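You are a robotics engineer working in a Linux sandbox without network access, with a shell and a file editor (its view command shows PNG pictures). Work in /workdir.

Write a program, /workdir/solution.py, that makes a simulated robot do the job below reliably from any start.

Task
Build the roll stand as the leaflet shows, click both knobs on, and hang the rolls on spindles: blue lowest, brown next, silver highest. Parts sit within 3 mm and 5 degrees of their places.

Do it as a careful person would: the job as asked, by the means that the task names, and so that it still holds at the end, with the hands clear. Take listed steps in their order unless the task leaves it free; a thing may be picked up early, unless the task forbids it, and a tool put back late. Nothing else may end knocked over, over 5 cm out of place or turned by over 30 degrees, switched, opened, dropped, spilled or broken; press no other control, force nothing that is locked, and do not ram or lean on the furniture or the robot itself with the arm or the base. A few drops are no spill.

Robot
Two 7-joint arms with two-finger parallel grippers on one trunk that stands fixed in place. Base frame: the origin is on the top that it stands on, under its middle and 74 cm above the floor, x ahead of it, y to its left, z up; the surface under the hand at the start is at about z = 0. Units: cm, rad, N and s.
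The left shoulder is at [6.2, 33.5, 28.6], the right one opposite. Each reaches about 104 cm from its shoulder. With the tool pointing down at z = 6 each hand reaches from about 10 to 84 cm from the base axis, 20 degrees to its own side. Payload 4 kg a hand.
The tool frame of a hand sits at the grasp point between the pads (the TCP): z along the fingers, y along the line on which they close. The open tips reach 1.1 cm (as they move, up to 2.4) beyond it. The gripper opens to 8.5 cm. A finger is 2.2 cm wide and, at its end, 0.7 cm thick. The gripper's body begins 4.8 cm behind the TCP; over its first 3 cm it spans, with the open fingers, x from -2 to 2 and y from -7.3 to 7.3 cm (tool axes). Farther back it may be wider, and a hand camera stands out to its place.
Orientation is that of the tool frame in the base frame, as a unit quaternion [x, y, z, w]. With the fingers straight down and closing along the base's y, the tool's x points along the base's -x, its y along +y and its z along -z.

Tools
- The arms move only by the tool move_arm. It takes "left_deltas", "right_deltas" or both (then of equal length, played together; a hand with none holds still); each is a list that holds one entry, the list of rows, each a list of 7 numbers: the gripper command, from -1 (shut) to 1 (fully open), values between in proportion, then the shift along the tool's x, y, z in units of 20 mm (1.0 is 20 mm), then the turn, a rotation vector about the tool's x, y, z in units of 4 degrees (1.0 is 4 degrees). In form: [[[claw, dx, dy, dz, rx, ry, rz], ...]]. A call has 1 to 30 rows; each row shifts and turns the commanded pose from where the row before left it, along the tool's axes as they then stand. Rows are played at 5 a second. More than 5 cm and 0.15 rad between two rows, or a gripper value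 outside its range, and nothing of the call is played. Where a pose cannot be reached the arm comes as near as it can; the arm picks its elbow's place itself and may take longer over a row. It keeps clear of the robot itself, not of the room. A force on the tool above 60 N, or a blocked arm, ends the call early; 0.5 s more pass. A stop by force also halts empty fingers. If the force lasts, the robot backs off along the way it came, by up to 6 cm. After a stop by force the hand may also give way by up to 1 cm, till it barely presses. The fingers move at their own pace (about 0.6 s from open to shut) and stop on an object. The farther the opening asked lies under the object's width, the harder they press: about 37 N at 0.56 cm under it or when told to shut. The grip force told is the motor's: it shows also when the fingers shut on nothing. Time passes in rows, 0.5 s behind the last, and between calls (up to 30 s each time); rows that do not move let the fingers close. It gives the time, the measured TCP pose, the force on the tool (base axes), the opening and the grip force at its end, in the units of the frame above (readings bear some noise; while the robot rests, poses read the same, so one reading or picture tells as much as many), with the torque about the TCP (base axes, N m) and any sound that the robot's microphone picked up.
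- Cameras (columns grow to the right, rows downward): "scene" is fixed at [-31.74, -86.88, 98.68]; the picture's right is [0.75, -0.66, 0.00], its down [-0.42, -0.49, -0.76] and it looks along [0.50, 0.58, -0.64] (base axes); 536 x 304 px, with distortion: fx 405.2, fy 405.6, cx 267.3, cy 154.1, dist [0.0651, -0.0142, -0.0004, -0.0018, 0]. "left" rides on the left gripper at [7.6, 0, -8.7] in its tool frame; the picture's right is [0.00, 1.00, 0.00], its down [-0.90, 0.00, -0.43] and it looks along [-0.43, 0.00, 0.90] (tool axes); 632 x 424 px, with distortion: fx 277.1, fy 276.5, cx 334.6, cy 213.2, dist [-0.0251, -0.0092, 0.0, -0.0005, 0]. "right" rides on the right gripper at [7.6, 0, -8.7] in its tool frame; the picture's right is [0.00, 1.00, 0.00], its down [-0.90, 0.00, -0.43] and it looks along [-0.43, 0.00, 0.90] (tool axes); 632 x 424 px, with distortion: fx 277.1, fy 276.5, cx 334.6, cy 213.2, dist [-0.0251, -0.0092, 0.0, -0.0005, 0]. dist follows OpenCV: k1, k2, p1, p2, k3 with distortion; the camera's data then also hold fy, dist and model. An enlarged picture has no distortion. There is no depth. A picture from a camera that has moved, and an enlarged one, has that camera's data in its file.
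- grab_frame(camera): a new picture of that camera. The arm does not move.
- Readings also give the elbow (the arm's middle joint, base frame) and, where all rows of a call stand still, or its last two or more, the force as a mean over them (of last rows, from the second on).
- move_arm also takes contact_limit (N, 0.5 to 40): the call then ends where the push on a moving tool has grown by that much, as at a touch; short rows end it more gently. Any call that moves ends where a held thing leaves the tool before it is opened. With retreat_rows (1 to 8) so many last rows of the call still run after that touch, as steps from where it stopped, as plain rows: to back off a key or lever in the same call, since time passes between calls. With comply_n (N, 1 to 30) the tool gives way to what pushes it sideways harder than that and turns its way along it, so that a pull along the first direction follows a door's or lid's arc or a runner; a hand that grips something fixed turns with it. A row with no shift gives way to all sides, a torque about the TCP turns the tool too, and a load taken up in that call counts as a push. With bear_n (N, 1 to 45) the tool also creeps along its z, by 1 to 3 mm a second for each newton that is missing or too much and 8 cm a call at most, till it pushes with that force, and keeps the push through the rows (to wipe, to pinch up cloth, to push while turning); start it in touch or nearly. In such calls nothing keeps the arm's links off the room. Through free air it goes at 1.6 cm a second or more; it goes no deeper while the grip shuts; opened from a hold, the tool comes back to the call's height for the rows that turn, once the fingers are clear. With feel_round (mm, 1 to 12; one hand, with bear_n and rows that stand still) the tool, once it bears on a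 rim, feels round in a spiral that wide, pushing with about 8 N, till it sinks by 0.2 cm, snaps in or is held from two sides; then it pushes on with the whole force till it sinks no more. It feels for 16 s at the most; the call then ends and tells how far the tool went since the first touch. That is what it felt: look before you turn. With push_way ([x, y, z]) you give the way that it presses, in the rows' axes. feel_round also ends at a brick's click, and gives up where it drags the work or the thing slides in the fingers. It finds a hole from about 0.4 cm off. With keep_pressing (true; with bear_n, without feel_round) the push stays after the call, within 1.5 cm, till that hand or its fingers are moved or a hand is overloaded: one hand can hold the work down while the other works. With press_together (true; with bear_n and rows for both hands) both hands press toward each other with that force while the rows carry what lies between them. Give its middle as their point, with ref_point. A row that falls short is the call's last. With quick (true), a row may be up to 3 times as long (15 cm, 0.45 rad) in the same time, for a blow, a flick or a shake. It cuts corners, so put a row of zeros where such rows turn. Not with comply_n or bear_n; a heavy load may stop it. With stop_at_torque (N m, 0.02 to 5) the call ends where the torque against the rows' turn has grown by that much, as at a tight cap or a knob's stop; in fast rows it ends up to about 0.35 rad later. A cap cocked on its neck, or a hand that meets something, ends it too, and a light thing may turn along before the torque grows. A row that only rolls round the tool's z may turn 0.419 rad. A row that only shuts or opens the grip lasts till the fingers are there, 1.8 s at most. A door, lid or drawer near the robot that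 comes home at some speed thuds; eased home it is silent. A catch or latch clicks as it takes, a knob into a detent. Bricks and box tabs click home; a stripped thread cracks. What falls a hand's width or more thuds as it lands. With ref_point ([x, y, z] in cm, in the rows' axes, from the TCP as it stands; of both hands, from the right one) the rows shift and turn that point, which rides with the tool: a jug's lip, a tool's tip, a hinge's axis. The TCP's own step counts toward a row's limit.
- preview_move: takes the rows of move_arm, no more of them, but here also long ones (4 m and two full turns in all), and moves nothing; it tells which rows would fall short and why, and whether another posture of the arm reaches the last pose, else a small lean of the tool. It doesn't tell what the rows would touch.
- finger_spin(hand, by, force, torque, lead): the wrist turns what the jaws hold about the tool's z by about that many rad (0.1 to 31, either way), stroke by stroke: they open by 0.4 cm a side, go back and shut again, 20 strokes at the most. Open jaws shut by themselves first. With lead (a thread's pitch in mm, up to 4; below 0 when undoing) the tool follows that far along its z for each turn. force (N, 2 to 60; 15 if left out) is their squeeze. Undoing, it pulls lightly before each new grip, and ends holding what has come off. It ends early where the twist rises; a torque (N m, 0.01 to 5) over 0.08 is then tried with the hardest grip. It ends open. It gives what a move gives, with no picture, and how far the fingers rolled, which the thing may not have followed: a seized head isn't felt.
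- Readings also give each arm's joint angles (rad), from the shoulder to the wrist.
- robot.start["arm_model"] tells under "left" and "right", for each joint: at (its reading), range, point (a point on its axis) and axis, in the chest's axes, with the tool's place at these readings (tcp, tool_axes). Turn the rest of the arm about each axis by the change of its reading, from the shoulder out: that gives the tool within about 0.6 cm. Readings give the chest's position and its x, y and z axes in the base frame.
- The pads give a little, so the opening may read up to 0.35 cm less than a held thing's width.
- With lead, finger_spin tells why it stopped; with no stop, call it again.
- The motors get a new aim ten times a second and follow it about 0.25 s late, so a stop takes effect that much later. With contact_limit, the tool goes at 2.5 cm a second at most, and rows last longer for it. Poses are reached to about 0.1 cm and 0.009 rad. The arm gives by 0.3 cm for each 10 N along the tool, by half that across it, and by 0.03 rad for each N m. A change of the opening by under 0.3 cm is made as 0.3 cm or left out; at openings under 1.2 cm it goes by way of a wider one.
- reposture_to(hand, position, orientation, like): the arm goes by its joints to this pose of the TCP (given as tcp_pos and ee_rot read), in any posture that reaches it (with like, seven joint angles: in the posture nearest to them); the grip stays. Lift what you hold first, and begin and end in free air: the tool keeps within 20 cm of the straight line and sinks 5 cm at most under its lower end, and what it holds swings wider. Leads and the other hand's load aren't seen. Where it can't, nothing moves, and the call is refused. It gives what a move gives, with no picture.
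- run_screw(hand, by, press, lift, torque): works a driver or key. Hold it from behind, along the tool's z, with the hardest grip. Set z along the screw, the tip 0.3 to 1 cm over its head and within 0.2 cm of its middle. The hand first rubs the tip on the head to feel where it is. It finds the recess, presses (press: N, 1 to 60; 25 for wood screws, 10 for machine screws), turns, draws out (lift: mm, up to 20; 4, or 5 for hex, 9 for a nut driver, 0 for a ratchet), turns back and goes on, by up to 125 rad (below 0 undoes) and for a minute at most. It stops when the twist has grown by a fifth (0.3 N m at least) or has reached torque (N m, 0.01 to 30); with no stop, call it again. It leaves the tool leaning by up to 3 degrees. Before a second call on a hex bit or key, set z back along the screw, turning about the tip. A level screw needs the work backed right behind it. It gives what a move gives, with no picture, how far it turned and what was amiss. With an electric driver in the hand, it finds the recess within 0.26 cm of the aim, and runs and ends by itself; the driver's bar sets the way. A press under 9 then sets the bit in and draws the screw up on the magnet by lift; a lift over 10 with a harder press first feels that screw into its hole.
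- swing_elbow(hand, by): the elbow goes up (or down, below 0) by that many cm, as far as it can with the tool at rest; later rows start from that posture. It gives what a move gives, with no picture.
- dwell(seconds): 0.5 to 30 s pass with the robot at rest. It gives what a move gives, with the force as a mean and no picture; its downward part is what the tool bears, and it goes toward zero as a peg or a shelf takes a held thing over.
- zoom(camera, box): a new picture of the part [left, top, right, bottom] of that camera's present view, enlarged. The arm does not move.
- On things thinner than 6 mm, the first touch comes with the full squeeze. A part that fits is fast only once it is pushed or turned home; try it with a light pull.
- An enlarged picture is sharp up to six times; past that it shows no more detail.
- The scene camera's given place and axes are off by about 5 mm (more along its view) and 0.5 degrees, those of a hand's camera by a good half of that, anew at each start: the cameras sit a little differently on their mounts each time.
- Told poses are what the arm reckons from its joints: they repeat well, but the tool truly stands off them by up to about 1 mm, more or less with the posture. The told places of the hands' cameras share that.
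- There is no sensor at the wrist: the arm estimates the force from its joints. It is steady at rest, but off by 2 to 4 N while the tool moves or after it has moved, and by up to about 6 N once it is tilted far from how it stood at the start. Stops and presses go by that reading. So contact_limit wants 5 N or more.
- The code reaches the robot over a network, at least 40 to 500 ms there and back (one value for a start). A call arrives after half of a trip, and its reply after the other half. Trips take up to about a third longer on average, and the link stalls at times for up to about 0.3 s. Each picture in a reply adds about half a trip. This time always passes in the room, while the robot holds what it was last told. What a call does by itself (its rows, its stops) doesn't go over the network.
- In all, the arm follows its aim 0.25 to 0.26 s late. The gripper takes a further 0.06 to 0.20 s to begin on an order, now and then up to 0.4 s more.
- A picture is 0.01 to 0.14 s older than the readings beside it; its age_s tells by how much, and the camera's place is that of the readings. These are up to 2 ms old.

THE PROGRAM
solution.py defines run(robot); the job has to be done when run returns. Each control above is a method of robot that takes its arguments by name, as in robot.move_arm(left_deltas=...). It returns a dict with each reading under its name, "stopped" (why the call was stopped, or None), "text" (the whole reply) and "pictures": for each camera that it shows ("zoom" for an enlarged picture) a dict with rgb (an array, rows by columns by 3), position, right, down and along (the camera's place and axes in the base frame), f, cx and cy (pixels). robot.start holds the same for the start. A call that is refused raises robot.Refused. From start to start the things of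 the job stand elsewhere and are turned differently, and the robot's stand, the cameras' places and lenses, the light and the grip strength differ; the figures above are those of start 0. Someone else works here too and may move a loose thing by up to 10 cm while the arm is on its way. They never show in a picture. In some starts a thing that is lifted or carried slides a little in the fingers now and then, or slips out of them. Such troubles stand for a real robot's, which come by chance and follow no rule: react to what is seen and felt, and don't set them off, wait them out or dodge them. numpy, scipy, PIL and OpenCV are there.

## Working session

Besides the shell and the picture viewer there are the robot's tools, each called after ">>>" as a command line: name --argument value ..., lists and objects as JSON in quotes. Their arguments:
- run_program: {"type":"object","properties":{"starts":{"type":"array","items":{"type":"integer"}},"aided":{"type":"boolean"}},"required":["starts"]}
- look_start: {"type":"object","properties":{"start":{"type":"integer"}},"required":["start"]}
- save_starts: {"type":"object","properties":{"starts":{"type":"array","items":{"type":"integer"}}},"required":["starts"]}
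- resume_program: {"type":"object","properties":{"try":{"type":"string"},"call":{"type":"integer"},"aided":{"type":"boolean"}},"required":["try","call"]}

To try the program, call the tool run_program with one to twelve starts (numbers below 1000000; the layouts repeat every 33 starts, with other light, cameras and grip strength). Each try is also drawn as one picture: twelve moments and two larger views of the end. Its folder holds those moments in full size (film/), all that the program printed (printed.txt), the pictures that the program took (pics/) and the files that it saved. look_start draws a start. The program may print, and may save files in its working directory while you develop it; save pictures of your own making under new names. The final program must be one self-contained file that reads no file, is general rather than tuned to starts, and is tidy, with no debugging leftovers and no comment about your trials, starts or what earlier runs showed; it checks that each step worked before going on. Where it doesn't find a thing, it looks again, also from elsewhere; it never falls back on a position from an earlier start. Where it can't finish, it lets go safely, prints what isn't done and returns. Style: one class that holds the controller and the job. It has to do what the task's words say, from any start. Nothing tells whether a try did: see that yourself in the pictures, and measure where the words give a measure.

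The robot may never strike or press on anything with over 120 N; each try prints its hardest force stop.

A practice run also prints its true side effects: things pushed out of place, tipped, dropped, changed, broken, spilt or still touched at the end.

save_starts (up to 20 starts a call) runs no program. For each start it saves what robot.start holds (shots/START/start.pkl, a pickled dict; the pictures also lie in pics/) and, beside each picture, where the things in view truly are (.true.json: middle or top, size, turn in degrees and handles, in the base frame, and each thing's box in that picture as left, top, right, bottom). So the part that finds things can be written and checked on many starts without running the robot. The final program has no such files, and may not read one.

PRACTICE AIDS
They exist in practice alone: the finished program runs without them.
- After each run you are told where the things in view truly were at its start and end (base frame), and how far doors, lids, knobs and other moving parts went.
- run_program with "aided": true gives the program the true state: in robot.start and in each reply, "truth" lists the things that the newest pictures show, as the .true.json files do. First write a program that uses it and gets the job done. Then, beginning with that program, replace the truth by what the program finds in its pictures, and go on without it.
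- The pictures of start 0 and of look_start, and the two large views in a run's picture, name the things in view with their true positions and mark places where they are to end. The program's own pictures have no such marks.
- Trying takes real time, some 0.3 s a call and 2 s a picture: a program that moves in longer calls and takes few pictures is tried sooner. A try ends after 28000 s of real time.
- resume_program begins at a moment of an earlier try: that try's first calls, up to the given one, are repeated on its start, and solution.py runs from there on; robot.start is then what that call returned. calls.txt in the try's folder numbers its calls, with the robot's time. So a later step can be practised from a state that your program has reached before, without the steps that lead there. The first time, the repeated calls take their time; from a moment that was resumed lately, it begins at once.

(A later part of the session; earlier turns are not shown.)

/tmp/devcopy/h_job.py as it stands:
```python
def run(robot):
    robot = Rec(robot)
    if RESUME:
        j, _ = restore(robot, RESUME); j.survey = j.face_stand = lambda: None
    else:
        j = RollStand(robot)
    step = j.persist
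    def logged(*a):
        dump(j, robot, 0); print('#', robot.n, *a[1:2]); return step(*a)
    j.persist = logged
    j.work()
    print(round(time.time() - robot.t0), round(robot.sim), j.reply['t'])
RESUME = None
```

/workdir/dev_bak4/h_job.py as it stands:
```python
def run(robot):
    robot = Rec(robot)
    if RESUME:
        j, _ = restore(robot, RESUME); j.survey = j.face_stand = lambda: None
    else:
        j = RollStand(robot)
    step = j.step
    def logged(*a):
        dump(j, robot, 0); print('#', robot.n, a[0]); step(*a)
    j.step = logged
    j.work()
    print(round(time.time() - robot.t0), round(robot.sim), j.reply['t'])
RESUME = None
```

```bash
cd /workdir && cat dev/p5_handle.py; cat dev/h_job.py; cat build.py
```

```text
    # ------------------------------------------------------------ choosing holds

    @staticmethod
    def approach(tool):
        """The stops for taking something with the tool at this pose."""
        return [tool @ shift(z=-7), tool, shift(z=7) @ tool]

    def delivery(self, kind, tool):
        """The stops for putting a part on the stand with the tool at this pose."""
        axes = self.parts["base"].pose[:3, :3]
        return [shift(*axes @ offset) @ tool for offset in ENTRIES[kind]] + [tool, tool @ shift(z=-7)]

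    def choices(self, hand, part, poses, hold, opening, stops_for, joints, limit=30.0):
        """Ever easier ones of the part's poses for this hold: their cost, the pose and the posture."""
        obstacles, least = self.obstacles(hand, [part], alone=True), -0.2 if part.kind in SEATS else 0.02
        tools = [pose @ hold for pose in poses]
        now = self.forward(hand, joints)[0]
        costs = [angle(tool[:3, 2], -Z) / 30 + norm(gap(now, tool)[3:]) / 400 + 0.6 * (pose[2, 3] - poses[0][2, 3])
                 for pose, tool in zip(poses, tools)]
        for k in np.argsort(costs):
            if costs[k] >= limit:
                break
            stops = stops_for(tools[k])
            room = self.hand_room([tools[k]] + line([tools[k], tools[k] @ shift(z=-7)], 1.0), opening, obstacles, enough=least)
            if room >= least:
                room = min(room, self.hand_room(line(stops, 1.2), part.shape.width, obstacles, enough=least))
            cost = costs[k] + 4 * max(0.45 - room, 0)
            if room >= least and cost < limit and (posture := self.posture_for(hand, stops, obstacles)) is not None:
                cost += 0.1 * np.abs(posture - joints).max() + max(abs(posture[6]) - 2.6, 0) + 4 * max(1.1 - posture[3], 0)
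                yield cost, poses[k], posture
                limit = min(limit, cost)

    def easiest(self, *arguments):
        return min(self.choices(*arguments), key=lambda choice: choice[0], default=(np.inf, None, None))

    def plan(self, part, goals, hands=HANDS):
        """The best hand and hold for taking the part, and if there are goals for bringing it to one of them; or None."""
        best, least = None, 30.0
        for hand in sorted(hands, key=lambda side: norm(self.arms[side].points[0, :3] - part.pose[:3, 3])):
            for cost, hold, opening in holds(part.kind):
                if cost >= least:
                    break
                taking, pose, posture = self.easiest(hand, part, twins(part.kind, part.pose), hold, opening,
                                                     self.approach, self.joints[hand], least - cost)
                setting, goal = 0.0, None
                if goals and pose is not None:
                    setting, goal, _ = self.easiest(hand, part, goals, hold, part.shape.width + RELEASE,
                                                    partial(self.delivery, part.kind), posture, least - cost - taking)
                if cost + taking + setting < least:
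                    least = cost + taking + setting
                    best = Record(cost=least, part=part, hand=hand, hold=hold, opening=opening, pose=pose, goal=goal)
            least -= 0.5
        return best

    # ------------------------------------------------------------ taking and letting go

    def clasp(self, hand, part):
        """Closes the fingers on the part, on a roll by stages and only so far that it holds; tells whether it does."""
        width = part.shape.width
        if part.kind not in SEATS:
            self.fingers(hand, 0)
            return abs(self.width[hand] + 0.05 - width) < 0.25
        for under in (0.33, 0.43, 0.53, 0.63):
            self.fingers(hand, width + 0.3)
            self.fingers(hand, width - under)
            print(f"  ({under:.2f} {self.width[hand]} {self.reply[hand + '_grasp_force']})", end="")  # DEV
            if self.reply[hand + "_grasp_force"] > GENTLE:
                return self.width[hand] < width + 0.25
        return False

    def seize(self, plan):
        """Looks at the part from close by, and takes hold of it."""
        hand, part = plan.hand, plan.part
        part.pose = plan.pose
        print(part.kind, hand, round(plan.cost, 2), self.reply["t"])  # DEV
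        self.fingers(hand, plan.opening)
        self.go(hand, self.approach(part.pose @ plan.hold), [part])
        view = self.look(hand)
        body = self.body([part], (0.3, 0.3, 0.15, 0.5, 0.5, 1.0))
        self.snap(body, [view])
        self.fit([body], [view])
        if part.kind == "knob" and abs(rise := min(KNOB_LEVELS - part.pose[2, 3], key=abs)) < 0.5:
            eye = view.pose[:3, 3] - part.pose[:3, 3]
            part.pose = shift(*eye * rise / eye[2]) @ part.pose
        score, seen = self.match(part, [view])
        print(" pick", part.name, hand, body.went, round(score, 2), round(seen))  # DEV
        part.lost, part.place = True, None
        if score < 0.6 * SURE[part.kind]:
            raise Trouble(f"the {part.name} is not where it was")
        back, grasp, _ = self.approach(part.pose @ plan.hold)
        self.move(hand, back, grasp @ shift(z=-5))
        if self.play(hand, line([self.tool[hand], grasp], 0.5), contact_limit=10):
            raise Trouble(f"the {hand} hand met something on its way to the {part.name}")
        if not self.clasp(hand, part):
            raise Trouble(f"the {hand} hand has no proper hold on the {part.name} ({self.width[hand]})")
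        off = gap(np.eye(4), inverse(self.tool[hand]) @ grasp) * [1, 0, 1, 0, 1, 0]
        part.grip = part.taken = motion(off) @ inverse(plan.hold)
        part.home, part.lost, self.holds[hand] = part.pose, False, [part]

    def pick(self, plan):
        self.seize(plan)
        for rise, step in ((2, 0.7), (5, 2.0)):
            self.move(plan.hand, shift(z=rise) @ self.tool[plan.hand], step=step)
        views = self.sight(plan.hand)
        if plan.part.kind == "knob" and self.wrong_way_round(plan.part, views):
            self.set_down(plan.hand)
            plan.part.pose = plan.part.pose @ turn(Z, 180)
            raise Trouble(f"the {plan.part.name} was the other way round")

    def load_body(self, hand, views):
        """What the hand holds, as a body that lies on its edges.

        Where it does not show it is sought further off, and so is any panel, whose steps look much alike.
        """
        parts, pads, found = self.holds[hand], self.tool[hand] @ shift(z=1.2), []
        thorough = parts[0].kind == "panel" or len(views) > sum(map(bool, self.holds.values()))
        for slide in SLIDES:
            for part in parts:
                part.pose = pads @ slide @ shift(z=-1.2) @ part.taken
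            body = self.body(parts, IN_HAND, pads)
            self.snap(body, views)
            self.fit([body], views)
            found.append((self.match(parts[0], views)[0] * (1.0 if not found else 0.92 if thorough else 0.75), body))
            if found[0][0] > 0.6 * SURE[parts[0].kind] and not thorough:
                break
        body = max(found, key=lambda item: item[0])[1]
        self.nudge(body, np.zeros(6))
        body.slid = bool(body is not found[0][1] or norm(body.went / body.spread) > 3)
        return body

    def sight(self, *hands, bodies=()):
        """Measures how the loads sit in these hands, and in the same pictures where the other bodies are."""
        views = [self.look(hand) for hand in hands]
        loads = {hand: self.load_body(hand, views) for hand in hands if self.holds[hand]}
        for body in bodies:
            self.snap(body, views)
        self.fit([*loads.values(), *bodies], views)
        for hand, load in loads.items():
            for part in load.parts:
                part.grip = inverse(self.tool[hand]) @ part.pose
                if load.slid or len(hands) > 1:
                    part.taken = part.grip
        print("  hand", *[f"{b.went[[0, 1, 2, 4, 5]]} {self.match(b.parts[0], views)[0]:.2f}" + " SLID" * getattr(b, "slid", 0) * 1 for b in [*loads.values(), *bodies]])  # DEV
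        return views

    def show(self, hand):
        """Holds the load up with its flank to the other hand's camera, which sees best how far it has slid."""
        side = 1 if hand == "left" else -1
        if self.visit(hand, [shift(34, side * y, 30) @ turn(Z, yaw) @ DOWN for y in (16, 24) for yaw in (0, 180)]):
            spot = self.tool[hand][:3, 3] - 3 * Z
            if self.visit(OTHER[hand], [viewpoint(spot, 36, 90 * side + yaw, lean) for lean in (60, 45) for yaw in (0, 25, -25)], alone=False):
                self.sight(hand, OTHER[hand])

    def release(self, hand):
        """Lets go, and draws the hand back."""
        self.fingers(hand, self.unload(hand)[0].shape.width + RELEASE)
        away = self.tool[hand] @ shift(z=-7)
        self.play(hand, line([self.tool[hand], away @ shift(z=4.5)], 1.0))
        self.move(hand, away)

    def holder(self, part):
        return next((hand for hand in HANDS if any(part is held for held in self.holds[hand])), None)

    def lower(self, hand, target, force, beyond=0.4):
        """Goes down until the load meets something; gives how far above the target that is."""
        self.play(hand, line([self.tool[hand], shift(z=-beyond) @ target], 0.25), contact_limit=force)
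        return self.tool[hand][2, 3] - target[2, 3]

    def set_down(self, hand):
        """Puts the hand's load back where it was taken from."""
        part = self.holds[hand][0]
        back, grasp, lifted = self.approach(part.home @ inverse(part.grip))
        self.go(hand, [lifted, grasp, back])
        self.lower(hand, grasp, 8)
        self.release(hand)

    def withdraw(self, hand):
        """Takes a hand that is close to something out of the work."""
        if self.hand_room([self.tool[hand]], self.width[hand], self.obstacles(hand, alone=True), self.load_points(hand)) < 3 or self.tool[hand][2, 3] < 12:
            if not self.holds[hand]:
                self.fingers(hand, self.width[hand] + RELEASE)
            away = shift(z=7) @ self.tool[hand] if self.holds[hand] else self.tool[hand] @ shift(z=-7)
            self.play(hand, line([self.tool[hand], away], 0.5), contact_limit=25)
def run(robot):
    import contextlib
    robot = Rec(robot)
    with open('verbose.txt', 'w', buffering=1) as f, contextlib.redirect_stdout(f):
        if RESUME:
            j, _ = restore(robot, RESUME); j.survey = j.face_stand = lambda: None
        else:
            j = RollStand(robot)
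        step = j.persist
        def logged(*a):
            dump(j, robot, 0); print('#', robot.n, *a[1:2]); return step(*a)
        j.persist = logged
        j.work()
    for l in open('verbose.txt'):
        if any(w in l for w in ('Trouble', 'Giving', 'The stand')): print(l.rstrip()[-150:])
    print(round(time.time() - robot.t0), round(robot.sim), j.reply['t'])
RESUME = None
import sys,glob
src=''.join(open(f).read() for f in sorted(glob.glob('/workdir/dev/p[0-9]_*.py')))
open('/workdir/dev/rs.py','w').write(src)
if len(sys.argv)>1:
    src+='\n\n'+open('/workdir/dev/rec.py').read()+'\n'+open(sys.argv[1]).read()
open('/workdir/solution.py','w').write(src)
```

```bash
cd /workdir && cat dev/p6_job.py
```

```text
    # ------------------------------------------------------------ building the stand

    def stand(self):
        """The base, flat on the bench, with all that is in its place, as one body."""
        base, built = self.parts["base"], [part for part in self.parts.values() if part.place is not None]
        base.pose = levelled(base.pose)
        for part in built:
            part.pose = base.pose @ part.place
        return self.body([base] + built, (0.25, 0.25, 0.15, 0.15, 0.15, 0.6))

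    def spare(self, kind):
        """The parts of a kind that are not in their places yet."""
        return [part for part in self.parts.values() if part.kind == kind and part.place is None]

    def goals(self, kind, place):
        """The poses in which to let go of a part for this place; a roll may sink the last bit by itself."""
        lifts = (0.3, 1.0, 1.7, 2.2, 2.5) if kind in SEATS else (0.0,)
        return [pose for lift in lifts for pose in twins(kind, shift(z=lift) @ self.parts["base"].pose @ place)]

    def take(self, parts, goals, hands=HANDS):
        """One of the parts in a hand: the one that is there already, else the easiest to take with one of these hands."""
        for part in parts:
            if self.holder(part):
                return part
        plan = self.best_plan(parts, goals, hands)
        if plan is None:
            raise Trouble(f"no hand can take the {parts[0].kind}")
        self.pick(plan)
        return plan.part

    def best_plan(self, parts, goals, hands=HANDS):
        plans = [self.plan(part, goals, [hand for hand in hands if not self.holds[hand]]) for part in parts]
        return min(filter(None, plans), key=lambda plan: plan.cost, default=None)

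    def face_stand(self):
        """The base is alike both ways round; chooses the way in which the arms can best do the rest."""
        base, parts, ways = self.parts["base"], self.parts, []
        for pose in (base.pose, base.pose @ turn(Z, 180)):
            self.parts = {name: Record(**vars(part)) for name, part in parts.items()}
            self.parts["base"].pose, costs = pose, []
            for kind, places in PLACES.items():
                for part, place in zip(self.spare(kind), places):
                    plan = self.plan(part, self.goals(kind, place))
                    costs.append(plan.cost if plan else 8.0 if kind in ("panel", "knob") else 20.0)
                    part.pose = pose @ place
            ways.append((costs, pose))
        print("facing", *[np.round(costs, 1) for costs, _ in ways])  # DEV
        self.parts, (costs, base.pose) = parts, min(ways, key=lambda way: sum(way[0]))
        if costs[0] > costs[1]:
            self.steps[:2] = self.steps[1::-1]

    def aim(self, hand, part, place, offset):
        """Brings the part to this offset from its place on the stand; gives the tool's pose for the place itself."""
        base = self.parts["base"]
        for _ in range(3):
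            last = base.pose
            views = self.sight(hand, bodies=[self.stand()])
            scores, seen = np.transpose([self.match(each, views) for each in self.stand().parts])
            print("  stand %.2f" % (scores @ seen / (seen.sum() + 1e-6)))  # DEV
            if scores @ seen < 0.17 * (seen.sum() - 8) and not self.stand_checked:
                base.pose = last
                raise Trouble("the stand is not where it was")
            above = base.pose @ shift(*offset) @ place @ inverse(part.grip)
            off = gap(self.tool[hand], above)
            self.home_in(hand, above)
            if norm(off[:3]) < 0.3 and norm(off[3:]) < 1.0:
                break
        return base.pose @ place @ inverse(part.grip)

    def press(self, hand, force, **options):
        """Bears straight down with this force for a moment."""
        self.play(hand, [self.tool[hand]] * 3, bear_n=force, push_way=(-self.tool[hand][2, :3]).tolist(), **options)

    def misfit(self, part, place):
        """How far, at most, any point of the part lies from where it belongs."""
        goal = self.parts["base"].pose @ place
        points = part.shape.points if part.shape.solids[0].span else np.outer(part.shape.points[:, 0], X)
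        return norm(moved(part.pose, points) - moved(goal, points)).max()

    def overview(self, hand):
        """A view of the whole stand, from its front if the arm can get there."""
        base = self.parts["base"].pose
        return self.glance(hand, moved(base, 8 * Z), 28, 25, heading(base[:3, 1]) + np.array([0, 30, -30, 60, -60, 90, -90]))

    def amiss(self, parts, places, views):
        """Those of the parts that the views do not show in their places."""
        bodies = [self.stand()]
        for part, place in zip(parts, places):
            part.pose = self.parts["base"].pose @ place
            bodies.append(self.body([part], (0.15, 0.15, 0.3, 0.5, 0.5, 0.5)))
        for body in bodies:
            self.snap(body, views)
        self.fit(bodies, views)
        for part, place in zip(parts, places):  # DEV
            print("  confirm", part.name, round(self.match(part, views)[0], 2), round(self.misfit(part, place), 2), gap(place, inverse(self.parts["base"].pose) @ part.pose))  # DEV
        return [part for part, place in zip(parts, places)
                if self.match(part, views)[0] < 0.5 * SURE[part.kind] or self.misfit(part, place) > 0.6]

    def confirm(self, hand, parts, places, views):
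        """Checks that the parts which were let go sit in their places, in doubt also from further off; gives their offsets."""
        if self.amiss(parts, places, views) and self.amiss(parts, places, self.overview(hand) or views):
            for part in parts:
                part.lost = True
            raise Trouble(f"the {parts[0].name} does not sit in its place")
        offsets = np.array([(inverse(self.parts["base"].pose) @ part.pose - place)[:3, 3] for part, place in zip(parts, places)])
        for part, place in zip(parts, places):
            part.place = place
        self.stand()
        return offsets

    def bring(self, part, goals):
        """Takes the held part to just above the easiest of these poses; gives that in the stand's axes, and the tool's pose for it."""
        hand, delivery = self.holder(part), partial(self.delivery, part.kind)
        goal = self.easiest(hand, part, goals, inverse(part.grip), part.shape.width + RELEASE, delivery, self.joints[hand])[1]
        if goal is None:
            self.set_down(hand)
            raise Trouble(f"the {part.name} cannot be put in as it was held")
        place = inverse(self.parts["base"].pose) @ goal
        self.go(hand, delivery(goal @ inverse(part.grip)))
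        return place, self.aim(hand, part, place, ENTRIES[part.kind][-1])

    def supply(self, kind, goals):
        """The parts to choose from.  If none can go straight there, a knob is moved first, and a panel comes from the other slot."""
        parts = self.spare(kind)
        if kind == "knob":
            self.stand_up_knobs()
        if kind not in ("knob", "panel") or any(map(self.holder, parts)) or self.best_plan(parts, goals):
            return parts
        if kind == "panel":
            return [self.parts["panel 1"], self.parts["panel 2"]]
        self.relay(parts[0], goals)
        return parts

    def fit_on(self, kind, place):
        """Puts a part of the stand in its place."""
        part = self.take(self.supply(kind, self.goals(kind, place)), self.goals(kind, place))
        hand = self.holder(part)
        place, target = self.bring(part, self.goals(kind, place))
        if kind == "knob":
            self.click_on(hand, part, target)
        else:
            height = self.lower(hand, target, 8)
            print("  lower", round(height, 2), self.reply[hand + "_force"], bool(self.reply["stopped"]))  # DEV
            if height > 0.5:
                self.press(hand, 12, feel_round=3)
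                print("  feel", gap(target, self.tool[hand]))  # DEV
            self.sight(hand, bodies=[self.stand()])
            print("  misfit", round(self.misfit(part, place), 2))  # DEV
            if self.misfit(part, place) > 0.75:
                raise Trouble(f"the {part.name} does not go in")
            self.release(hand)
        self.confirm(hand, [part], [place], [self.look(hand)])

    def detour(self, knob, goals, lying):
        """A plan for setting a knob down on the stand where it can be taken on to its stud: upright, or at first lying."""
        last, base = knob.pose, self.parts["base"].pose
        spots = [(x, y, KNOB_LEVELS[2]) for x, y in ((0, 0), (0, 4), (0, -4), (4, 0), (-4, 0))]
        if not lying and not self.spare("tie"):
            spots.append((0, STUD_Y, KNOB_LEVELS[3]))
        for spot in spots:
            plan = self.plan(knob, [base @ shift(*spot) @ turn(Z, yaw) @ stance for yaw in range(0, 360, 30)
                                    for stance in ([turn(X, 0), turn(X, 180)] if lying else [ON_END])])
            if plan:
                knob.pose = plan.goal
                leads_on = self.detour(knob, goals, False) if lying else self.plan(knob, goals)
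                knob.pose = last
                if leads_on:
                    return plan
        return None

    def relay(self, knob, goals):
        """Brings a knob one step nearer to standing upright where a hand can take it to one of the goals."""
        plan = self.detour(knob, goals, False) or self.detour(knob, goals, True)
        if plan is None:
            raise Trouble(f"the {knob.name} cannot be stood up within reach of its stud")
        self.pick(plan)
        self.lower(plan.hand, self.bring(knob, twins("knob", plan.goal))[1], 8)
        self.release(plan.hand)
        self.examine(knob)

    def stand_up_knobs(self):
        """Turns the loose knobs upright."""
        goals = [goal for place in PLACES["knob"] for goal in self.goals("knob", place)]
        for knob in self.spare("knob"):
            if self.holder(knob) and not upright(knob.home):
                self.set_down(self.holder(knob))
            for _ in range(4):
                if not self.holder(knob) and not upright(knob.pose):
                    self.relay(knob, goals)

    def feel_for_stud(self, hand, target):
        """Touches down where the stud is likeliest to be until the bore goes over it; a near miss sinks a little into the bevel."""
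        odds, misfits, levels = -0.5 * norm(NEARBY / 0.16) ** 2, 0.0, []
        for _ in range(40):
            trial = shift(*NEARBY[np.argmax(odds - misfits)]) @ target
            self.home_in(hand, shift(z=1.6) @ trial)
            height = self.lower(hand, trial, 6, 0.0)
            print(f"  ({(self.tool[hand] - target)[:2, 3]} {height:.2f})", end="")  # DEV
            if height < 0.6:
                return shift(z=-height) @ self.tool[hand]
            away = norm(NEARBY - (self.tool[hand] - target)[:2, 3])
            odds += np.log(1 - 0.9 * np.exp(-(away / 0.1) ** 4))
            levels.append(height + 0.13 / (1 + (away / 0.19) ** 6))
            misfits = 0.5 * len(levels) * np.var(levels, 0) / 0.06 ** 2
        raise Trouble("the knob does not find its stud")

    def click_on(self, hand, knob, target):
        """Pushes the knob down its stud until it snaps, if need be with the finger tips on its top."""
        self.heard = ""
        seated = self.feel_for_stud(hand, target)
        self.lower(hand, seated, 30, 1.2)
        print("  push", gap(seated, self.tool[hand])[2], self.reply[hand + "_force"], self.heard)  # DEV
        top = moved(seated @ knob.grip, KNOB_HEIGHT / 2 * X)
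        self.release(hand)
        if "snap" not in self.heard:
            away = self.tool[hand]
            pressing = shift(*top - moved(away, tip_depth(0) * Z)) @ away
            self.fingers(hand, 0)
            self.move(hand, shift(z=2) @ pressing)
            self.lower(hand, pressing, 38, 1.3)
            print("  press", gap(pressing, self.tool[hand])[2], self.reply[hand + "_force"], self.heard)  # DEV
            self.play(hand, line([self.tool[hand], shift(z=2) @ pressing, away], 1.5))
            self.fingers(hand, knob.shape.width + RELEASE)
        if "snap" not in self.heard:
            knob.lost = True
            raise Trouble("the knob did not click")

    # ------------------------------------------------------------ hanging the rolls

    def carrying_way(self, hand, roll, place, start, joints, obstacles):
        """Where to let go of the roll, and tool poses that lead there from the start with it kept level; or None."""
        hold, delivery, opening = inverse(roll.grip), partial(self.delivery, roll.kind), roll.shape.width + RELEASE
        load = moved(roll.grip, np.vstack([SHAPES[kind].points[::12] for kind in ("spindle", roll.kind)]))
        goals = self.goals(roll.kind, place)
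        choices = [choice for side in (1, -1)
                   for choice in self.choices(hand, roll, [goal for goal in goals if side * goal[:3, 0] @ goals[0][:3, 0] > 0],
                                              hold, opening, delivery, joints)]
        for _, goal, _ in sorted(choices, key=lambda choice: choice[0]):
            stops = delivery(goal @ hold)
            for way in level_ways(start, stops[0] @ roll.grip):
                way = [pose @ hold for pose in way]
                if self.hand_room(way, opening, obstacles, load, 1.0) >= 1.0 and self.passable(hand, joints, way + stops[1:], obstacles):
                    return goal, way + stops[1:]
        return None

    def meeting(self, roll, spindle, place):
        """A posture and the further stops for each hand, which bring the spindle into the roll high above the stand."""
        hand, other = self.holder(spindle), self.holder(roll)
        side = 1 if other == "left" else -1
        obstacles = {each: self.obstacles(each, alone=True) for each in HANDS}
        for flip, yaw, y, x in itertools.product((0, 180), (0, 20, -20, 40, -40), (16, 6, 26), (34, 42, 28)):
            pose = shift(x, side * y, 25) @ turn(Z, 90 * side + yaw)
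            stops = [pose @ shift(*offset) @ inverse(spindle.grip) for offset in (ASIDE, ALONGSIDE, ASIDE, BEFORE, (0, 0, 0))]
            stops.append(stops[-1] @ shift(z=-7))
            joints, pose = self.posture_for(hand, stops, obstacles[hand]), pose @ turn(Z, flip)
            for posture in self.postures(other, pose @ inverse(roll.grip))[:3] if joints is not None else []:
                near = np.vstack([self.arm_balls(hand, each) for each in self.follow(hand, joints, line(stops, 3.0))[::-4]])
                if apart(near, self.arm_balls(other, posture)) > 3:
                    if found := self.carrying_way(other, roll, place, pose, posture, obstacles[other]):
                        return {other: (posture, found[1]), hand: (joints, stops[1:])}
        raise Trouble(f"the hands cannot bring a spindle and the {roll.name} roll together")

    def thread(self, roll, spindle, place):
        """Pushes the spindle through the roll until both ends stand out alike, and leaves it lying there."""
        hand, other = self.holder(spindle), self.holder(roll)
        ways = self.meeting(roll, spindle, place)
        self.make_way(other, [ways[other][0]])
        for each in (other, hand):
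            self.travel(each, *ways[each], alone=True)

        def tool_at(*offset):
            axis = roll.pose[:3, 0] * np.sign(roll.pose[:3, 0] @ spindle.pose[:3, 0])
            return frame(axis, spindle.pose[:3, 1], roll.pose[:3, 3]) @ shift(*offset) @ inverse(spindle.grip)

        self.move(hand, tool_at(*ALONGSIDE))
        for _ in range(2):
            views = self.sight(other, hand)
        self.move(hand, tool_at(*ASIDE), tool_at(*BEFORE))
        self.home_in(hand, tool_at(*BEFORE))
        before = self.match(roll, [self.look(other)])[0]
        stopped = self.play(hand, line([self.tool[hand], tool_at(*BEGUN)], 0.5), contact_limit=7)
        after = self.match(roll, [self.look(other)])[0]
        print("  begun", round(before, 2), round(after, 2), stopped)  # DEV
        if stopped or after < 0.8 * before or self.play(hand, line([self.tool[hand], tool_at(0, 0, 0)], 1.0), contact_limit=8):
            self.move(hand, tool_at(*BEFORE), step=1.0)
            raise Trouble("the spindle does not go into the roll")
        self.sight(other, hand)
        print("  thread", gap(tool_at(0, 0, 0) @ spindle.grip, spindle.pose), self.reply[hand + "_force"])  # DEV
        short = roll.pose[:3, 0] @ (roll.pose[:3, 3] - spindle.pose[:3, 3])
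        if abs(short) > 0.25:
            self.move(hand, shift(*short * roll.pose[:3, 0]) @ self.tool[hand])
        self.release(hand)
        self.holds[other].append(spindle)
        spindle.grip = spindle.taken = roll.taken = roll.grip
        spindle.pose = roll.pose
        self.look(hand)  # DEV

    def effort(self, hand, roll, place):
        """How hard it is for this hand to take and hang the roll, and for the other to take a spindle."""
        plans = self.best_plan([roll], self.goals(roll.kind, place), [hand]), self.best_plan(self.spare("spindle"), [], [OTHER[hand]])
        return sum(plan.cost if plan else 50.0 for plan in plans)

    def hang(self, kind, place):
        """Puts a spindle through a roll, and lays it in its notches."""
        roll = self.parts[kind]
        hand = self.holder(roll) or min(HANDS, key=lambda side: self.effort(side, roll, place))
        self.take([roll], self.goals(kind, place), [hand])
        spindle = self.take(self.spare("spindle"), [], [OTHER[hand]])
        if self.holder(spindle) != hand:
            self.thread(roll, spindle, place)
        found = self.carrying_way(hand, roll, place, roll.pose, self.joints[hand], self.obstacles(hand, alone=True))
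        if found is None:
            raise Trouble(f"no level way for the {kind} roll")
        goal, stops = found
        goal = inverse(self.parts["base"].pose) @ goal
        print("  hang", np.round(angle(stops[-1][:3, 2], -Z)), round(goal[2, 3] - place[2, 3], 1), self.reply["t"])  # DEV
        self.make_way(hand, self.follow(hand, self.joints[hand], line(stops, 3.0))[::-4])
        self.move(hand, *stops[1:-3], step=2.5)
        height = self.lower(hand, self.aim(hand, roll, goal, ENTRIES[kind][-1]), 7, 0.0)
        self.sight(hand, bodies=[self.stand()])
        print("  lower", round(height, 2), self.reply[hand + "_force"], bool(self.reply["stopped"]), round(self.misfit(roll, goal), 2))  # DEV
        if self.misfit(roll, goal) > 0.9:
            raise Trouble(f"the {kind} roll's spindle does not go into its notches")
        self.release(hand)
        place = frame(goal[:3, 0], goal[:3, 1], place[:3, 3])
        self.centre(hand, [roll, spindle], [place, shift(z=SAG) @ place])

    def centre(self, hand, parts, places):
        """Checks a roll and its spindle on the stand, and slides them along the notches while they are off the middle."""
        for last_look in (False, False, True):
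            off = self.confirm(hand, parts, places, [self.look(hand)] + self.overview(hand))[:, 0]
            if last_look or abs(off).max() < 0.18 or abs(off.mean()) < 0.1 or not (plan := self.plan(parts[1], [])):
                return
            hand = plan.hand
            self.seize(plan)
            self.play(hand, line([self.tool[hand], shift(*-off.mean() * self.parts["base"].pose[:3, 0]) @ self.tool[hand]], 0.1), contact_limit=8)
            self.release(hand)

    # ------------------------------------------------------------ the job

    def remaining(self):
        """The steps that are not done yet, in the leaflet's order."""
        filled = [part.place[:3, 3] for part in self.parts.values() if part.place is not None]
        return [(kind, place) for kind, place in self.steps if not any(norm(at - place[:3, 3]) < 0.1 for at in filled)]

    def recover(self):
        """Takes the hands out of the work, and finds out where things are now."""
        for hand in HANDS:
            self.withdraw(hand)
        for hand in HANDS:
            if len(self.holds[hand]) == 1 and not self.holds[OTHER[hand]]:
                self.show(hand)
        self.find_stand()
        for part in self.parts.values():
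            if part.lost:
                self.find_again(part)

    def persist(self, step, *arguments, tries=5):
        """Does one step, and after a trouble tries it again; tells whether it worked."""
        self.stand_checked = False
        for attempt in range(tries):
            try:
                if attempt:
                    self.recover()
                step(*arguments)
                return True
            except Trouble as trouble:
                print(f"Trouble: {trouble}.")
        return False

    def leave(self):
        """Sets down what the hands still hold, and takes them clear."""
        for hand in HANDS:
            try:
                self.withdraw(hand)
                if self.holds[hand]:
                    self.set_down(hand)
            except Trouble as trouble:
                print(f"Trouble: {trouble}.")

    def work(self):
        try:
            self.survey()
            self.persist(self.stand_up_knobs)
            self.face_stand()
            for _ in range(len(self.steps) + 2):
                for kind, place in self.remaining()[:1]:
                    if not self.persist(self.hang if kind in SEATS else self.fit_on, kind, place):
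                        raise Trouble(f"the {kind} could not be put in its place")
            if self.remaining():
                raise Trouble("the panels cannot both be brought to their slots")
            print("The stand is built and the three rolls hang on it.")
        except Trouble as trouble:
            print(f"Giving up: {trouble}. Not in place: {', '.join(kind for kind, _ in self.remaining())}.")
        self.leave()
```

```bash
cd /workdir && grep -n "^SURE\|^STILL\|^RELEASE\|^GENTLE\|^IN_HAND\|^RACK_PITCH\|^FLAT" -A1 dev/p1_shapes.py | head -30; cut -c1-200 runs/023_start103/verbose.txt | tail -n 90
```

```text
325:FLAT, RACKED, LOOSE = (0.7, 0.7, 0.1, 0.2, 0.2, 2.5), (0.8, 0.8, 0.1, 0.7, 0.3, 2.5), (0.8, 0.8, 0.9, 0.1, 4.0, 2.5)
326:STILL, IN_HAND = (0.5, 0.5, 0.03, 0.1, 0.1, 1.5), (0.4, 0.1, 0.3, 0.3, 2.0, 0.3)
327:RELEASE, GENTLE, RACK_PITCH = 0.6, 7.5, 4.7
328:SURE = {"base": 0.25, "left tray": 0.1, "right tray": 0.1, "panel": 0.3, "rail": 0.38, "tie": 0.4, "spindle": 0.28,
329-        "silver": 0.25, "brown": 0.4, "blue": 0.4, "knob": 0.25}
# 141 knob
knob left 3.23 315.4
 pick knob 2 left [-0.08  0.09 -0.03 -0.1  -0.02 -0.  ] 0.48 12
  hand [-0.2  -0.04  0.12 -1.03 -0.01] 0.47
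  bore 0.66 1.47  hand [-0.2  -0.03  0.14 -1.01 -0.01] 0.48 [ 0.04  0.02 -0.03  0.07 -0.01] 0.12
  stand 0.37
  hand [-0.15 -0.02  0.07 -0.49 -0.01] 0.42 [-0.01  0.05  0.01  0.11  0.07] 0.20
  stand 0.37
  ([-0.02 -0.03] 1.10)  ([-0.05 -0.01] 1.08)  ([0.11 0.01] 1.10)  ([0.   0.06] 1.12)  ([ 0.09 -0.11] 1.12)  ([-0.13 -0.21] 0.06)  push 0.14850304518998136 [-2.1, -0.1, 16.3] snap
  confirm knob 2 0.41 0.12 [ 0.1  -0.06  0.   -0.1  -0.3   0.06]
# 185 knob
knob right 6.49 387.4
 pick knob 1 right [ 0.04 -0.07 -0.03 -0.14 -0.06 -0.  ] 0.55 13
  hand [-0.12  0.03  0.11 -0.25 -0.  ] 0.53
  bore 0.45 0.91  hand [-0.12  0.01  0.1  -0.24 -0.  ] 0.41 [ 0.05  0.02  0.01  0.   -0.03] 0.33
  stand 0.46
  hand [-0.15  0.01  0.14 -0.38 -0.01] 0.41 [ 0.01 -0.07  0.02 -0.06  0.01] 0.31
  stand 0.44
  ([0.   0.11] 1.10)  ([-0.01 -0.04] 1.10)  ([0.12 0.07] 1.10)  ([ 0.15 -0.04] 1.12)  ([-0.21  0.05] 0.05)  push 0.3449298316527738 [-4.2, -1.6, 26.0] snap
  confirm knob 1 0.45 0.17 [-0.04  0.1  -0.13  0.1  -0.05 -0.08]
# 220 silver
silver right 3.07 446.8
 pick silver right [-0.14 -0.14  0.05 -0.   -0.66  0.04] 0.41 48
  (0.33 3.4 5.5)  (0.43 3.37 6.7)  (0.53 3.37 8.5)  hand [ 0.02  0.04  0.02  0.1  -0.08] 0.38
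spindle left 2.05 492.2
 pick spindle 1 left [ 0.07 -0.06 -0.11 -0.   -0.03 -0.01] 0.53 32
  hand [ 0.06 -0.04 -0.2  -1.   -0.14] 0.45
  hand [0.08 0.03 0.04 0.1  0.04] 0.37 [-0.02 -0.05 -0.12 -0.43  0.01] 0.34
  hand [-0.   -0.   -0.    0.02  0.01] 0.37 [-0.03 -0.    0.02  0.19  0.03] 0.33
  begun 0.52 0.52 None
  hand [-0.   -0.02  0.03  0.38  0.17] 0.56 [ 0.11  0.01 -0.16  0.92  0.01] 0.21
  thread [ 0.11 -0.06  0.37  0.   -0.56  0.22] [0.4, 1.2, -1.4]
  hang 54.0 0.3 566.4
  hand [-0.    0.03 -0.04 -0.43 -0.26] 0.40 [ 0.02  0.04 -0.01 -0.05 -0.17] 0.34
  stand 0.36
  hand [ 0.01  0.02 -0.04 -0.46 -0.23] 0.31 [-0.03  0.02  0.03  0.    0.27] 0.36
  stand 0.40
  hand [-0.06  0.02 -0.06 -0.53 -0.23] 0.30 [ 0.06 -0.08  0.07  0.08  0.27] 0.06
  lower 0.06 [-1.2, -1.5, -1.2] False 0.23
  confirm silver 0.39 0.19 [-0.09 -0.01  0.12 -0.17 -0.23 -0.24]
  confirm spindle 1 0.37 0.3 [-0.03 -0.11  0.11 -0.17 -0.51 -0.25]
# 287 brown
brown left 3.26 594.6
 pick brown left [ 0.09  0.07  0.01  0.    0.11 -0.15] 0.76 50
  (0.33 4.19 3.5)  (0.43 4.16 6.0)  (0.53 4.16 8.6)  hand [-0.04 -0.06  0.09 -0.12  0.01] 0.70
spindle right 2.0 634.6
 pick spindle 3 right [-0.03  0.07 -0.02  0.    0.03  0.01] 0.37 32
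  hand [ 0.06  0.03 -0.14 -0.21  0.08] 0.29
  hand [ 0.03 -0.05  0.05 -0.72 -0.1 ] 0.49 [-0.01  0.01 -0.07 -0.27 -0.22] 0.31
  hand [ 0.01 -0.    0.   -0.07 -0.01] 0.50 [-0.02  0.01  0.01 -0.05 -0.06] 0.30
  begun 0.45 0.5 None
  hand [-0.1   0.02  0.03  0.92 -0.11] 0.59 [ 0.16 -0.01 -0.17  0.56 -0.01] 0.13
  thread [ 0.28 -0.05  0.36  0.    0.25 -0.32] [-1.4, 0.4, 0.4]
  hang 14.0 2.5 701.0
  hand [-0.01 -0.02 -0.04 -0.11  0.22] 0.50 [ 0.04  0.15  0.    0.02 -0.02] 0.15
  stand 0.39
  hand [-0.02 -0.02 -0.07 -0.33  0.2 ] 0.54 [ 0.02 -0.06 -0.01  0.04  0.03] 0.11
  stand 0.38
  hand [-0.02 -0.02 -0.06 -0.38  0.23] 0.55 [ 0.   -0.01  0.01  0.02 -0.09] 0.09
  lower 0.01 [-0.1, -1.0, -1.8] False 0.06
  confirm brown 0.64 0.11 [ 0.03  0.07  0.02 -0.09 -0.39 -0.17]
  confirm spindle 3 0.44 0.15 [ 0.01  0.06  0.1  -0.09 -0.   -0.18]
# 349 blue
blue left 5.6 731.9
 pick blue left [ 0.18 -0.63  0.04 -0.02  0.11  1.58] 0.08 50
Trouble: the blue is not where it was.
stand 0.3 [-0.04 -0.07  0.03 -0.14  0.1  -0.06]
blue 0.51 [31.2  4.8  3. ]
 examine blue 2 [0.6] [31.16  4.69  2.96] [ 0.99 -0.05  0.09]
blue left 7.82 802.0
 pick blue left [-0.05  0.06 -0.36 -0.01  0.95  0.52] 0.65 50
  (0.33 4.09 18.1)  hand [ 0.01  0.01  0.38 -2.9  -0.08] 0.59
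spindle right 2.07 839.3
Trouble: the left arm cannot swing there (it found no way there; nothing moved).
Trouble: the left arm cannot swing there (it found no way there; nothing moved).
  hand [ 0.06  0.02  0.56 -3.58 -0.11] 0.65
stand 0.29 [-0.01 -0.    0.04 -0.15  0.1   0.09]
spindle right 1.79 872.2
 pick spindle 2 right [ 0.02  0.06  0.03 -0.    0.01  0.04] 0.3 31
  hand [-0.03  0.02 -0.03  0.21 -0.13] 0.18
  hand [-0.02 -0.03  0.01  0.67  0.05] 0.48 [-0.03  0.02  0.   -0.16 -0.1 ] 0.23
  hand [ 0.   -0.01 -0.03 -0.2   0.07] 0.49 [-0.    0.01 -0.01 -0.17 -0.08] 0.23
  begun 0.53 0.53 None
Trouble: the spindle does not go into the roll.
stand 0.24 [-0.   -0.02  0.17  0.07  0.   -0.07]
  hand [-0.09 -0.   -0.02 -0.02  0.12] 0.39 [-0.03  0.01  0.04 -1.82 -0.02] 0.26
  hand [-0.01 -0.    0.01  0.03  0.01] 0.39 [ 0.   -0.   -0.01 -0.08  0.02] 0.25
  begun 0.36 0.36 None
Trouble: the spindle does not go into the roll.
Giving up: the blue could not be put in its place. Not in place: blue.
```

```bash
cd /workdir && cat dev/calls.py dev/replay.py dev/crop.py dev/rec.py dev/ed.py; ls runs/023_start103 | head -30; nproc
```

```text
from util import *
d=sys.argv[1]; a,b=int(sys.argv[2]),int(sys.argv[3])
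L=readlog('/workdir/runs/'+d)
for i,(n,k,o) in list(enumerate(L))[a:b]:
    if isinstance(o,str): print(i,n,'REFUSED',o[:200]); continue
    if n=='grab_frame': print(i,'pic',k['camera']); continue
    h='left' if 'left_deltas' in k or k.get('hand')=='left' else 'right'
    rows=np.array(k[h+'_deltas'][0]) if n=='move_arm' else np.zeros((0,7))
    opt={x:y for x,y in k.items() if 'deltas' not in x and n=='move_arm'}
    print(i,n[:4],h[0],len(rows),'g%.2f'%((rows[-1,0]+1)*4.25) if len(rows) else '',(rows[:,1:4].sum(0)*2).round(2),opt or '','t',o['t'],o[h+'_tcp_pos'],'F',o[h+'_force'],'w',o[h+'_grip_width'],o[h+'_grasp_force'],(o['stopped'] or '')[:70],o.get('heard',''))
"""Replays a logged run through its own solution.py and draws what the program believed on each picture: /tmp/ov/<run>_<call>.png"""
import sys, os, pickle, cv2, numpy as np, runpy, io, contextlib
sys.path.insert(0,'/workdir/dev')
from util import readlog, dec
def replay(d, first=0, last=10**6, code=None, each=None):
    L=readlog('/workdir/runs/'+d); os.makedirs('/tmp/ov',exist_ok=True); os.chdir('/tmp/ov')
    G=runpy.run_path(code or f'/workdir/runs/{d}/solution.py'); g=G['run'].__globals__; R=g['RollStand']; state={}
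    class Done(BaseException): pass
    class Player:
        class Refused(Exception): pass
        def __init__(s,r): s.start=dec(L[0][2]); s.n=0; s.t0=0; s.sim=0
        def __getattr__(s,n):
            def f(**k):
                flush(); s.n+=1
                if s.n>=len(L) or s.n>last: raise Done
                assert L[s.n][0]==n,(s.n,n,L[s.n][0])
                if isinstance(L[s.n][2],str): raise s.Refused(L[s.n][2])
                return dec(L[s.n][2])
            return f
    def flush():
        if 'v' in state:
            j,v,n=state.pop('v')
            if n>=first:
                if each: each(g,j,v,n)
                cv2.imwrite(f'/tmp/ov/{d}_{n}.png',draw(g,j,v))
    look=R.look
    def spy(j,*a,**k):
        v=look(j,*a,**k); state['v']=(j,v,j.robot.n); return v
    R.look=spy; g['Rec']=Player; g['dump']=lambda *a:None
    try: G['run'](None)
    except Done: pass
    except Exception as e: print('ended:',repr(e))
    flush()
def draw(g,j,v,sc=2):
    im=np.uint8(np.clip(255*(v.image/255)**.7,0,255))[...,::-1].copy(); im=cv2.resize(im,None,fx=sc,fy=sc,interpolation=cv2.INTER_CUBIC)
    for p in j.parts.values():
        e=g['outline'](p,v,j.parts.values())
        for (u,w),r in zip((e.pixels+.5)*sc-.5,e.rim): cv2.circle(im,(int(u*16),int(w*16)),14,(0,255,0) if r else (255,0,255),-1,cv2.LINE_AA,4)
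    return im
if __name__=='__main__':
    with contextlib.redirect_stdout(io.StringIO()) as out: replay(sys.argv[1],*map(int,sys.argv[2:4]))
    print(out.getvalue()[-200:])
import sys,cv2,numpy as np
d,box,cols,sc=sys.argv[1],[int(a) for a in sys.argv[2].split(',')],int(sys.argv[3]),float(sys.argv[4])
ims=[]
for n in sys.argv[5:]:
    im=cv2.imread(f'/tmp/ov/{d}_{n}.png')[2*box[1]:2*box[3],2*box[0]:2*box[2]]; im=cv2.resize(im,None,fx=sc/2,fy=sc/2,interpolation=cv2.INTER_AREA if sc<2 else cv2.INTER_CUBIC); cv2.putText(im,n,(4,16),0,.55,(0,255,255),2); ims.append(im)
while len(ims)%cols: ims.append(0*ims[0])
cv2.imwrite('/workdir/pics/m.png',np.vstack([np.hstack(ims[k:k+cols]) for k in range(0,len(ims),cols)]))
import pickle, time, traceback
np.set_printoptions(precision=2, suppress=True, linewidth=200)
class Rec:
    def __init__(s, r):
        s._r = r; s.start = r.start; s.Refused = r.Refused; s.f = open('log.pkl', 'wb'); s.t0 = time.time(); s.sim = 0; s.n = 0
        s.put('start', {}, r.start)
    def put(s, n, k, o):
        if isinstance(o, dict):
            o = dict(o); o['pictures'] = {c: {a: (cv2.imencode('.png', b)[1] if a == 'rgb' else b) for a, b in p.items()} for c, p in o.get('pictures', {}).items()}
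        pickle.dump((n, k, o), s.f); s.f.flush()
    def __getattr__(s, n):
        def f(**k):
            t = time.time()
            try:
                o = getattr(s._r, n)(**k)
            except s.Refused as e:
                s.put(n, k, str(e)); raise
            s.sim += time.time() - t; s.n += 1
            s.put(n, k, o)
            return o
        return f
def dump(j, robot, k):
    pickle.dump((k, {a: b for a, b in vars(j).items() if a not in ("robot", "look", "sight", "persist", "survey", "face_stand")}), open(f'ck_{robot.n}.pkl', 'wb'))
def restore(robot, path):
    k, d = pickle.load(open('/workdir/runs/' + path, 'rb')); j = RollStand.__new__(RollStand); vars(j).update(d); j.robot = robot
    for p in j.parts.values(): p.shape = SHAPES[p.kind]
    vars(j).setdefault("heard", ""); robot.n = int(path.split('_')[-1][:-4])
    return j, k
def truth_check(j, robot):
    look = j.look
    def f(hand):
        o = robot.grab_frame(camera=hand); view = j.new_view(hand, o['pictures'][hand]); j.truth = o.get('truth', []); return view
    j.look = f; sight = j.sight
    def g(hand, *a, **k):
        r = sight(hand, *a, **k); compare(j); return r
    j.sight = g
def compare(j):
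    things = j.truth if isinstance(j.truth, list) else j.truth.get('things', [])
    for p in j.holds['left'] + j.holds['right']:
        word = dict(silver='foil', brown='parch', blue='freezer').get(p.kind, p.kind)
        for t in things:
            if word in t['name'] and norm(np.array(t['centre']) - p.pose[:3, 3]) < 4:
                rise = t['foot_top_z'][1] - t['foot_top_z'][0] - t['size'][1]
                print('    T', p.kind, p.pose[:3, 3] - t['centre'], 'rise %.2f est %.2f' % (rise, p.pose[2, 0] * t['size'][0]))
def sub(path, old, new, count=1):
    path='/workdir/dev/'+path
    s=open(path).read(); assert s.count(old)>=1, (path, old); open(path,'w').write(s.replace(old,new,count))
def cut(path, start, end, new):
    path='/workdir/dev/'+path
    s=open(path).read(); a=s.index(start); b=s.index(end,a) if end else len(s); open(path,'w').write(s[:a]+new+s[b:])
P1,P2,P3,P4,P5,P6='p1_shapes.py','p2_arm.py','p3_vision.py','p4_survey.py','p5_handle.py','p6_job.py'
calls.txt
ck_117.pkl
ck_141.pkl
ck_185.pkl
ck_220.pkl
ck_287.pkl
ck_349.pkl
ck_42.pkl
ck_71.pkl
ck_93.pkl
film
film.png
log.pkl
pics
printed.txt
solution.py
verbose.txt
2
```

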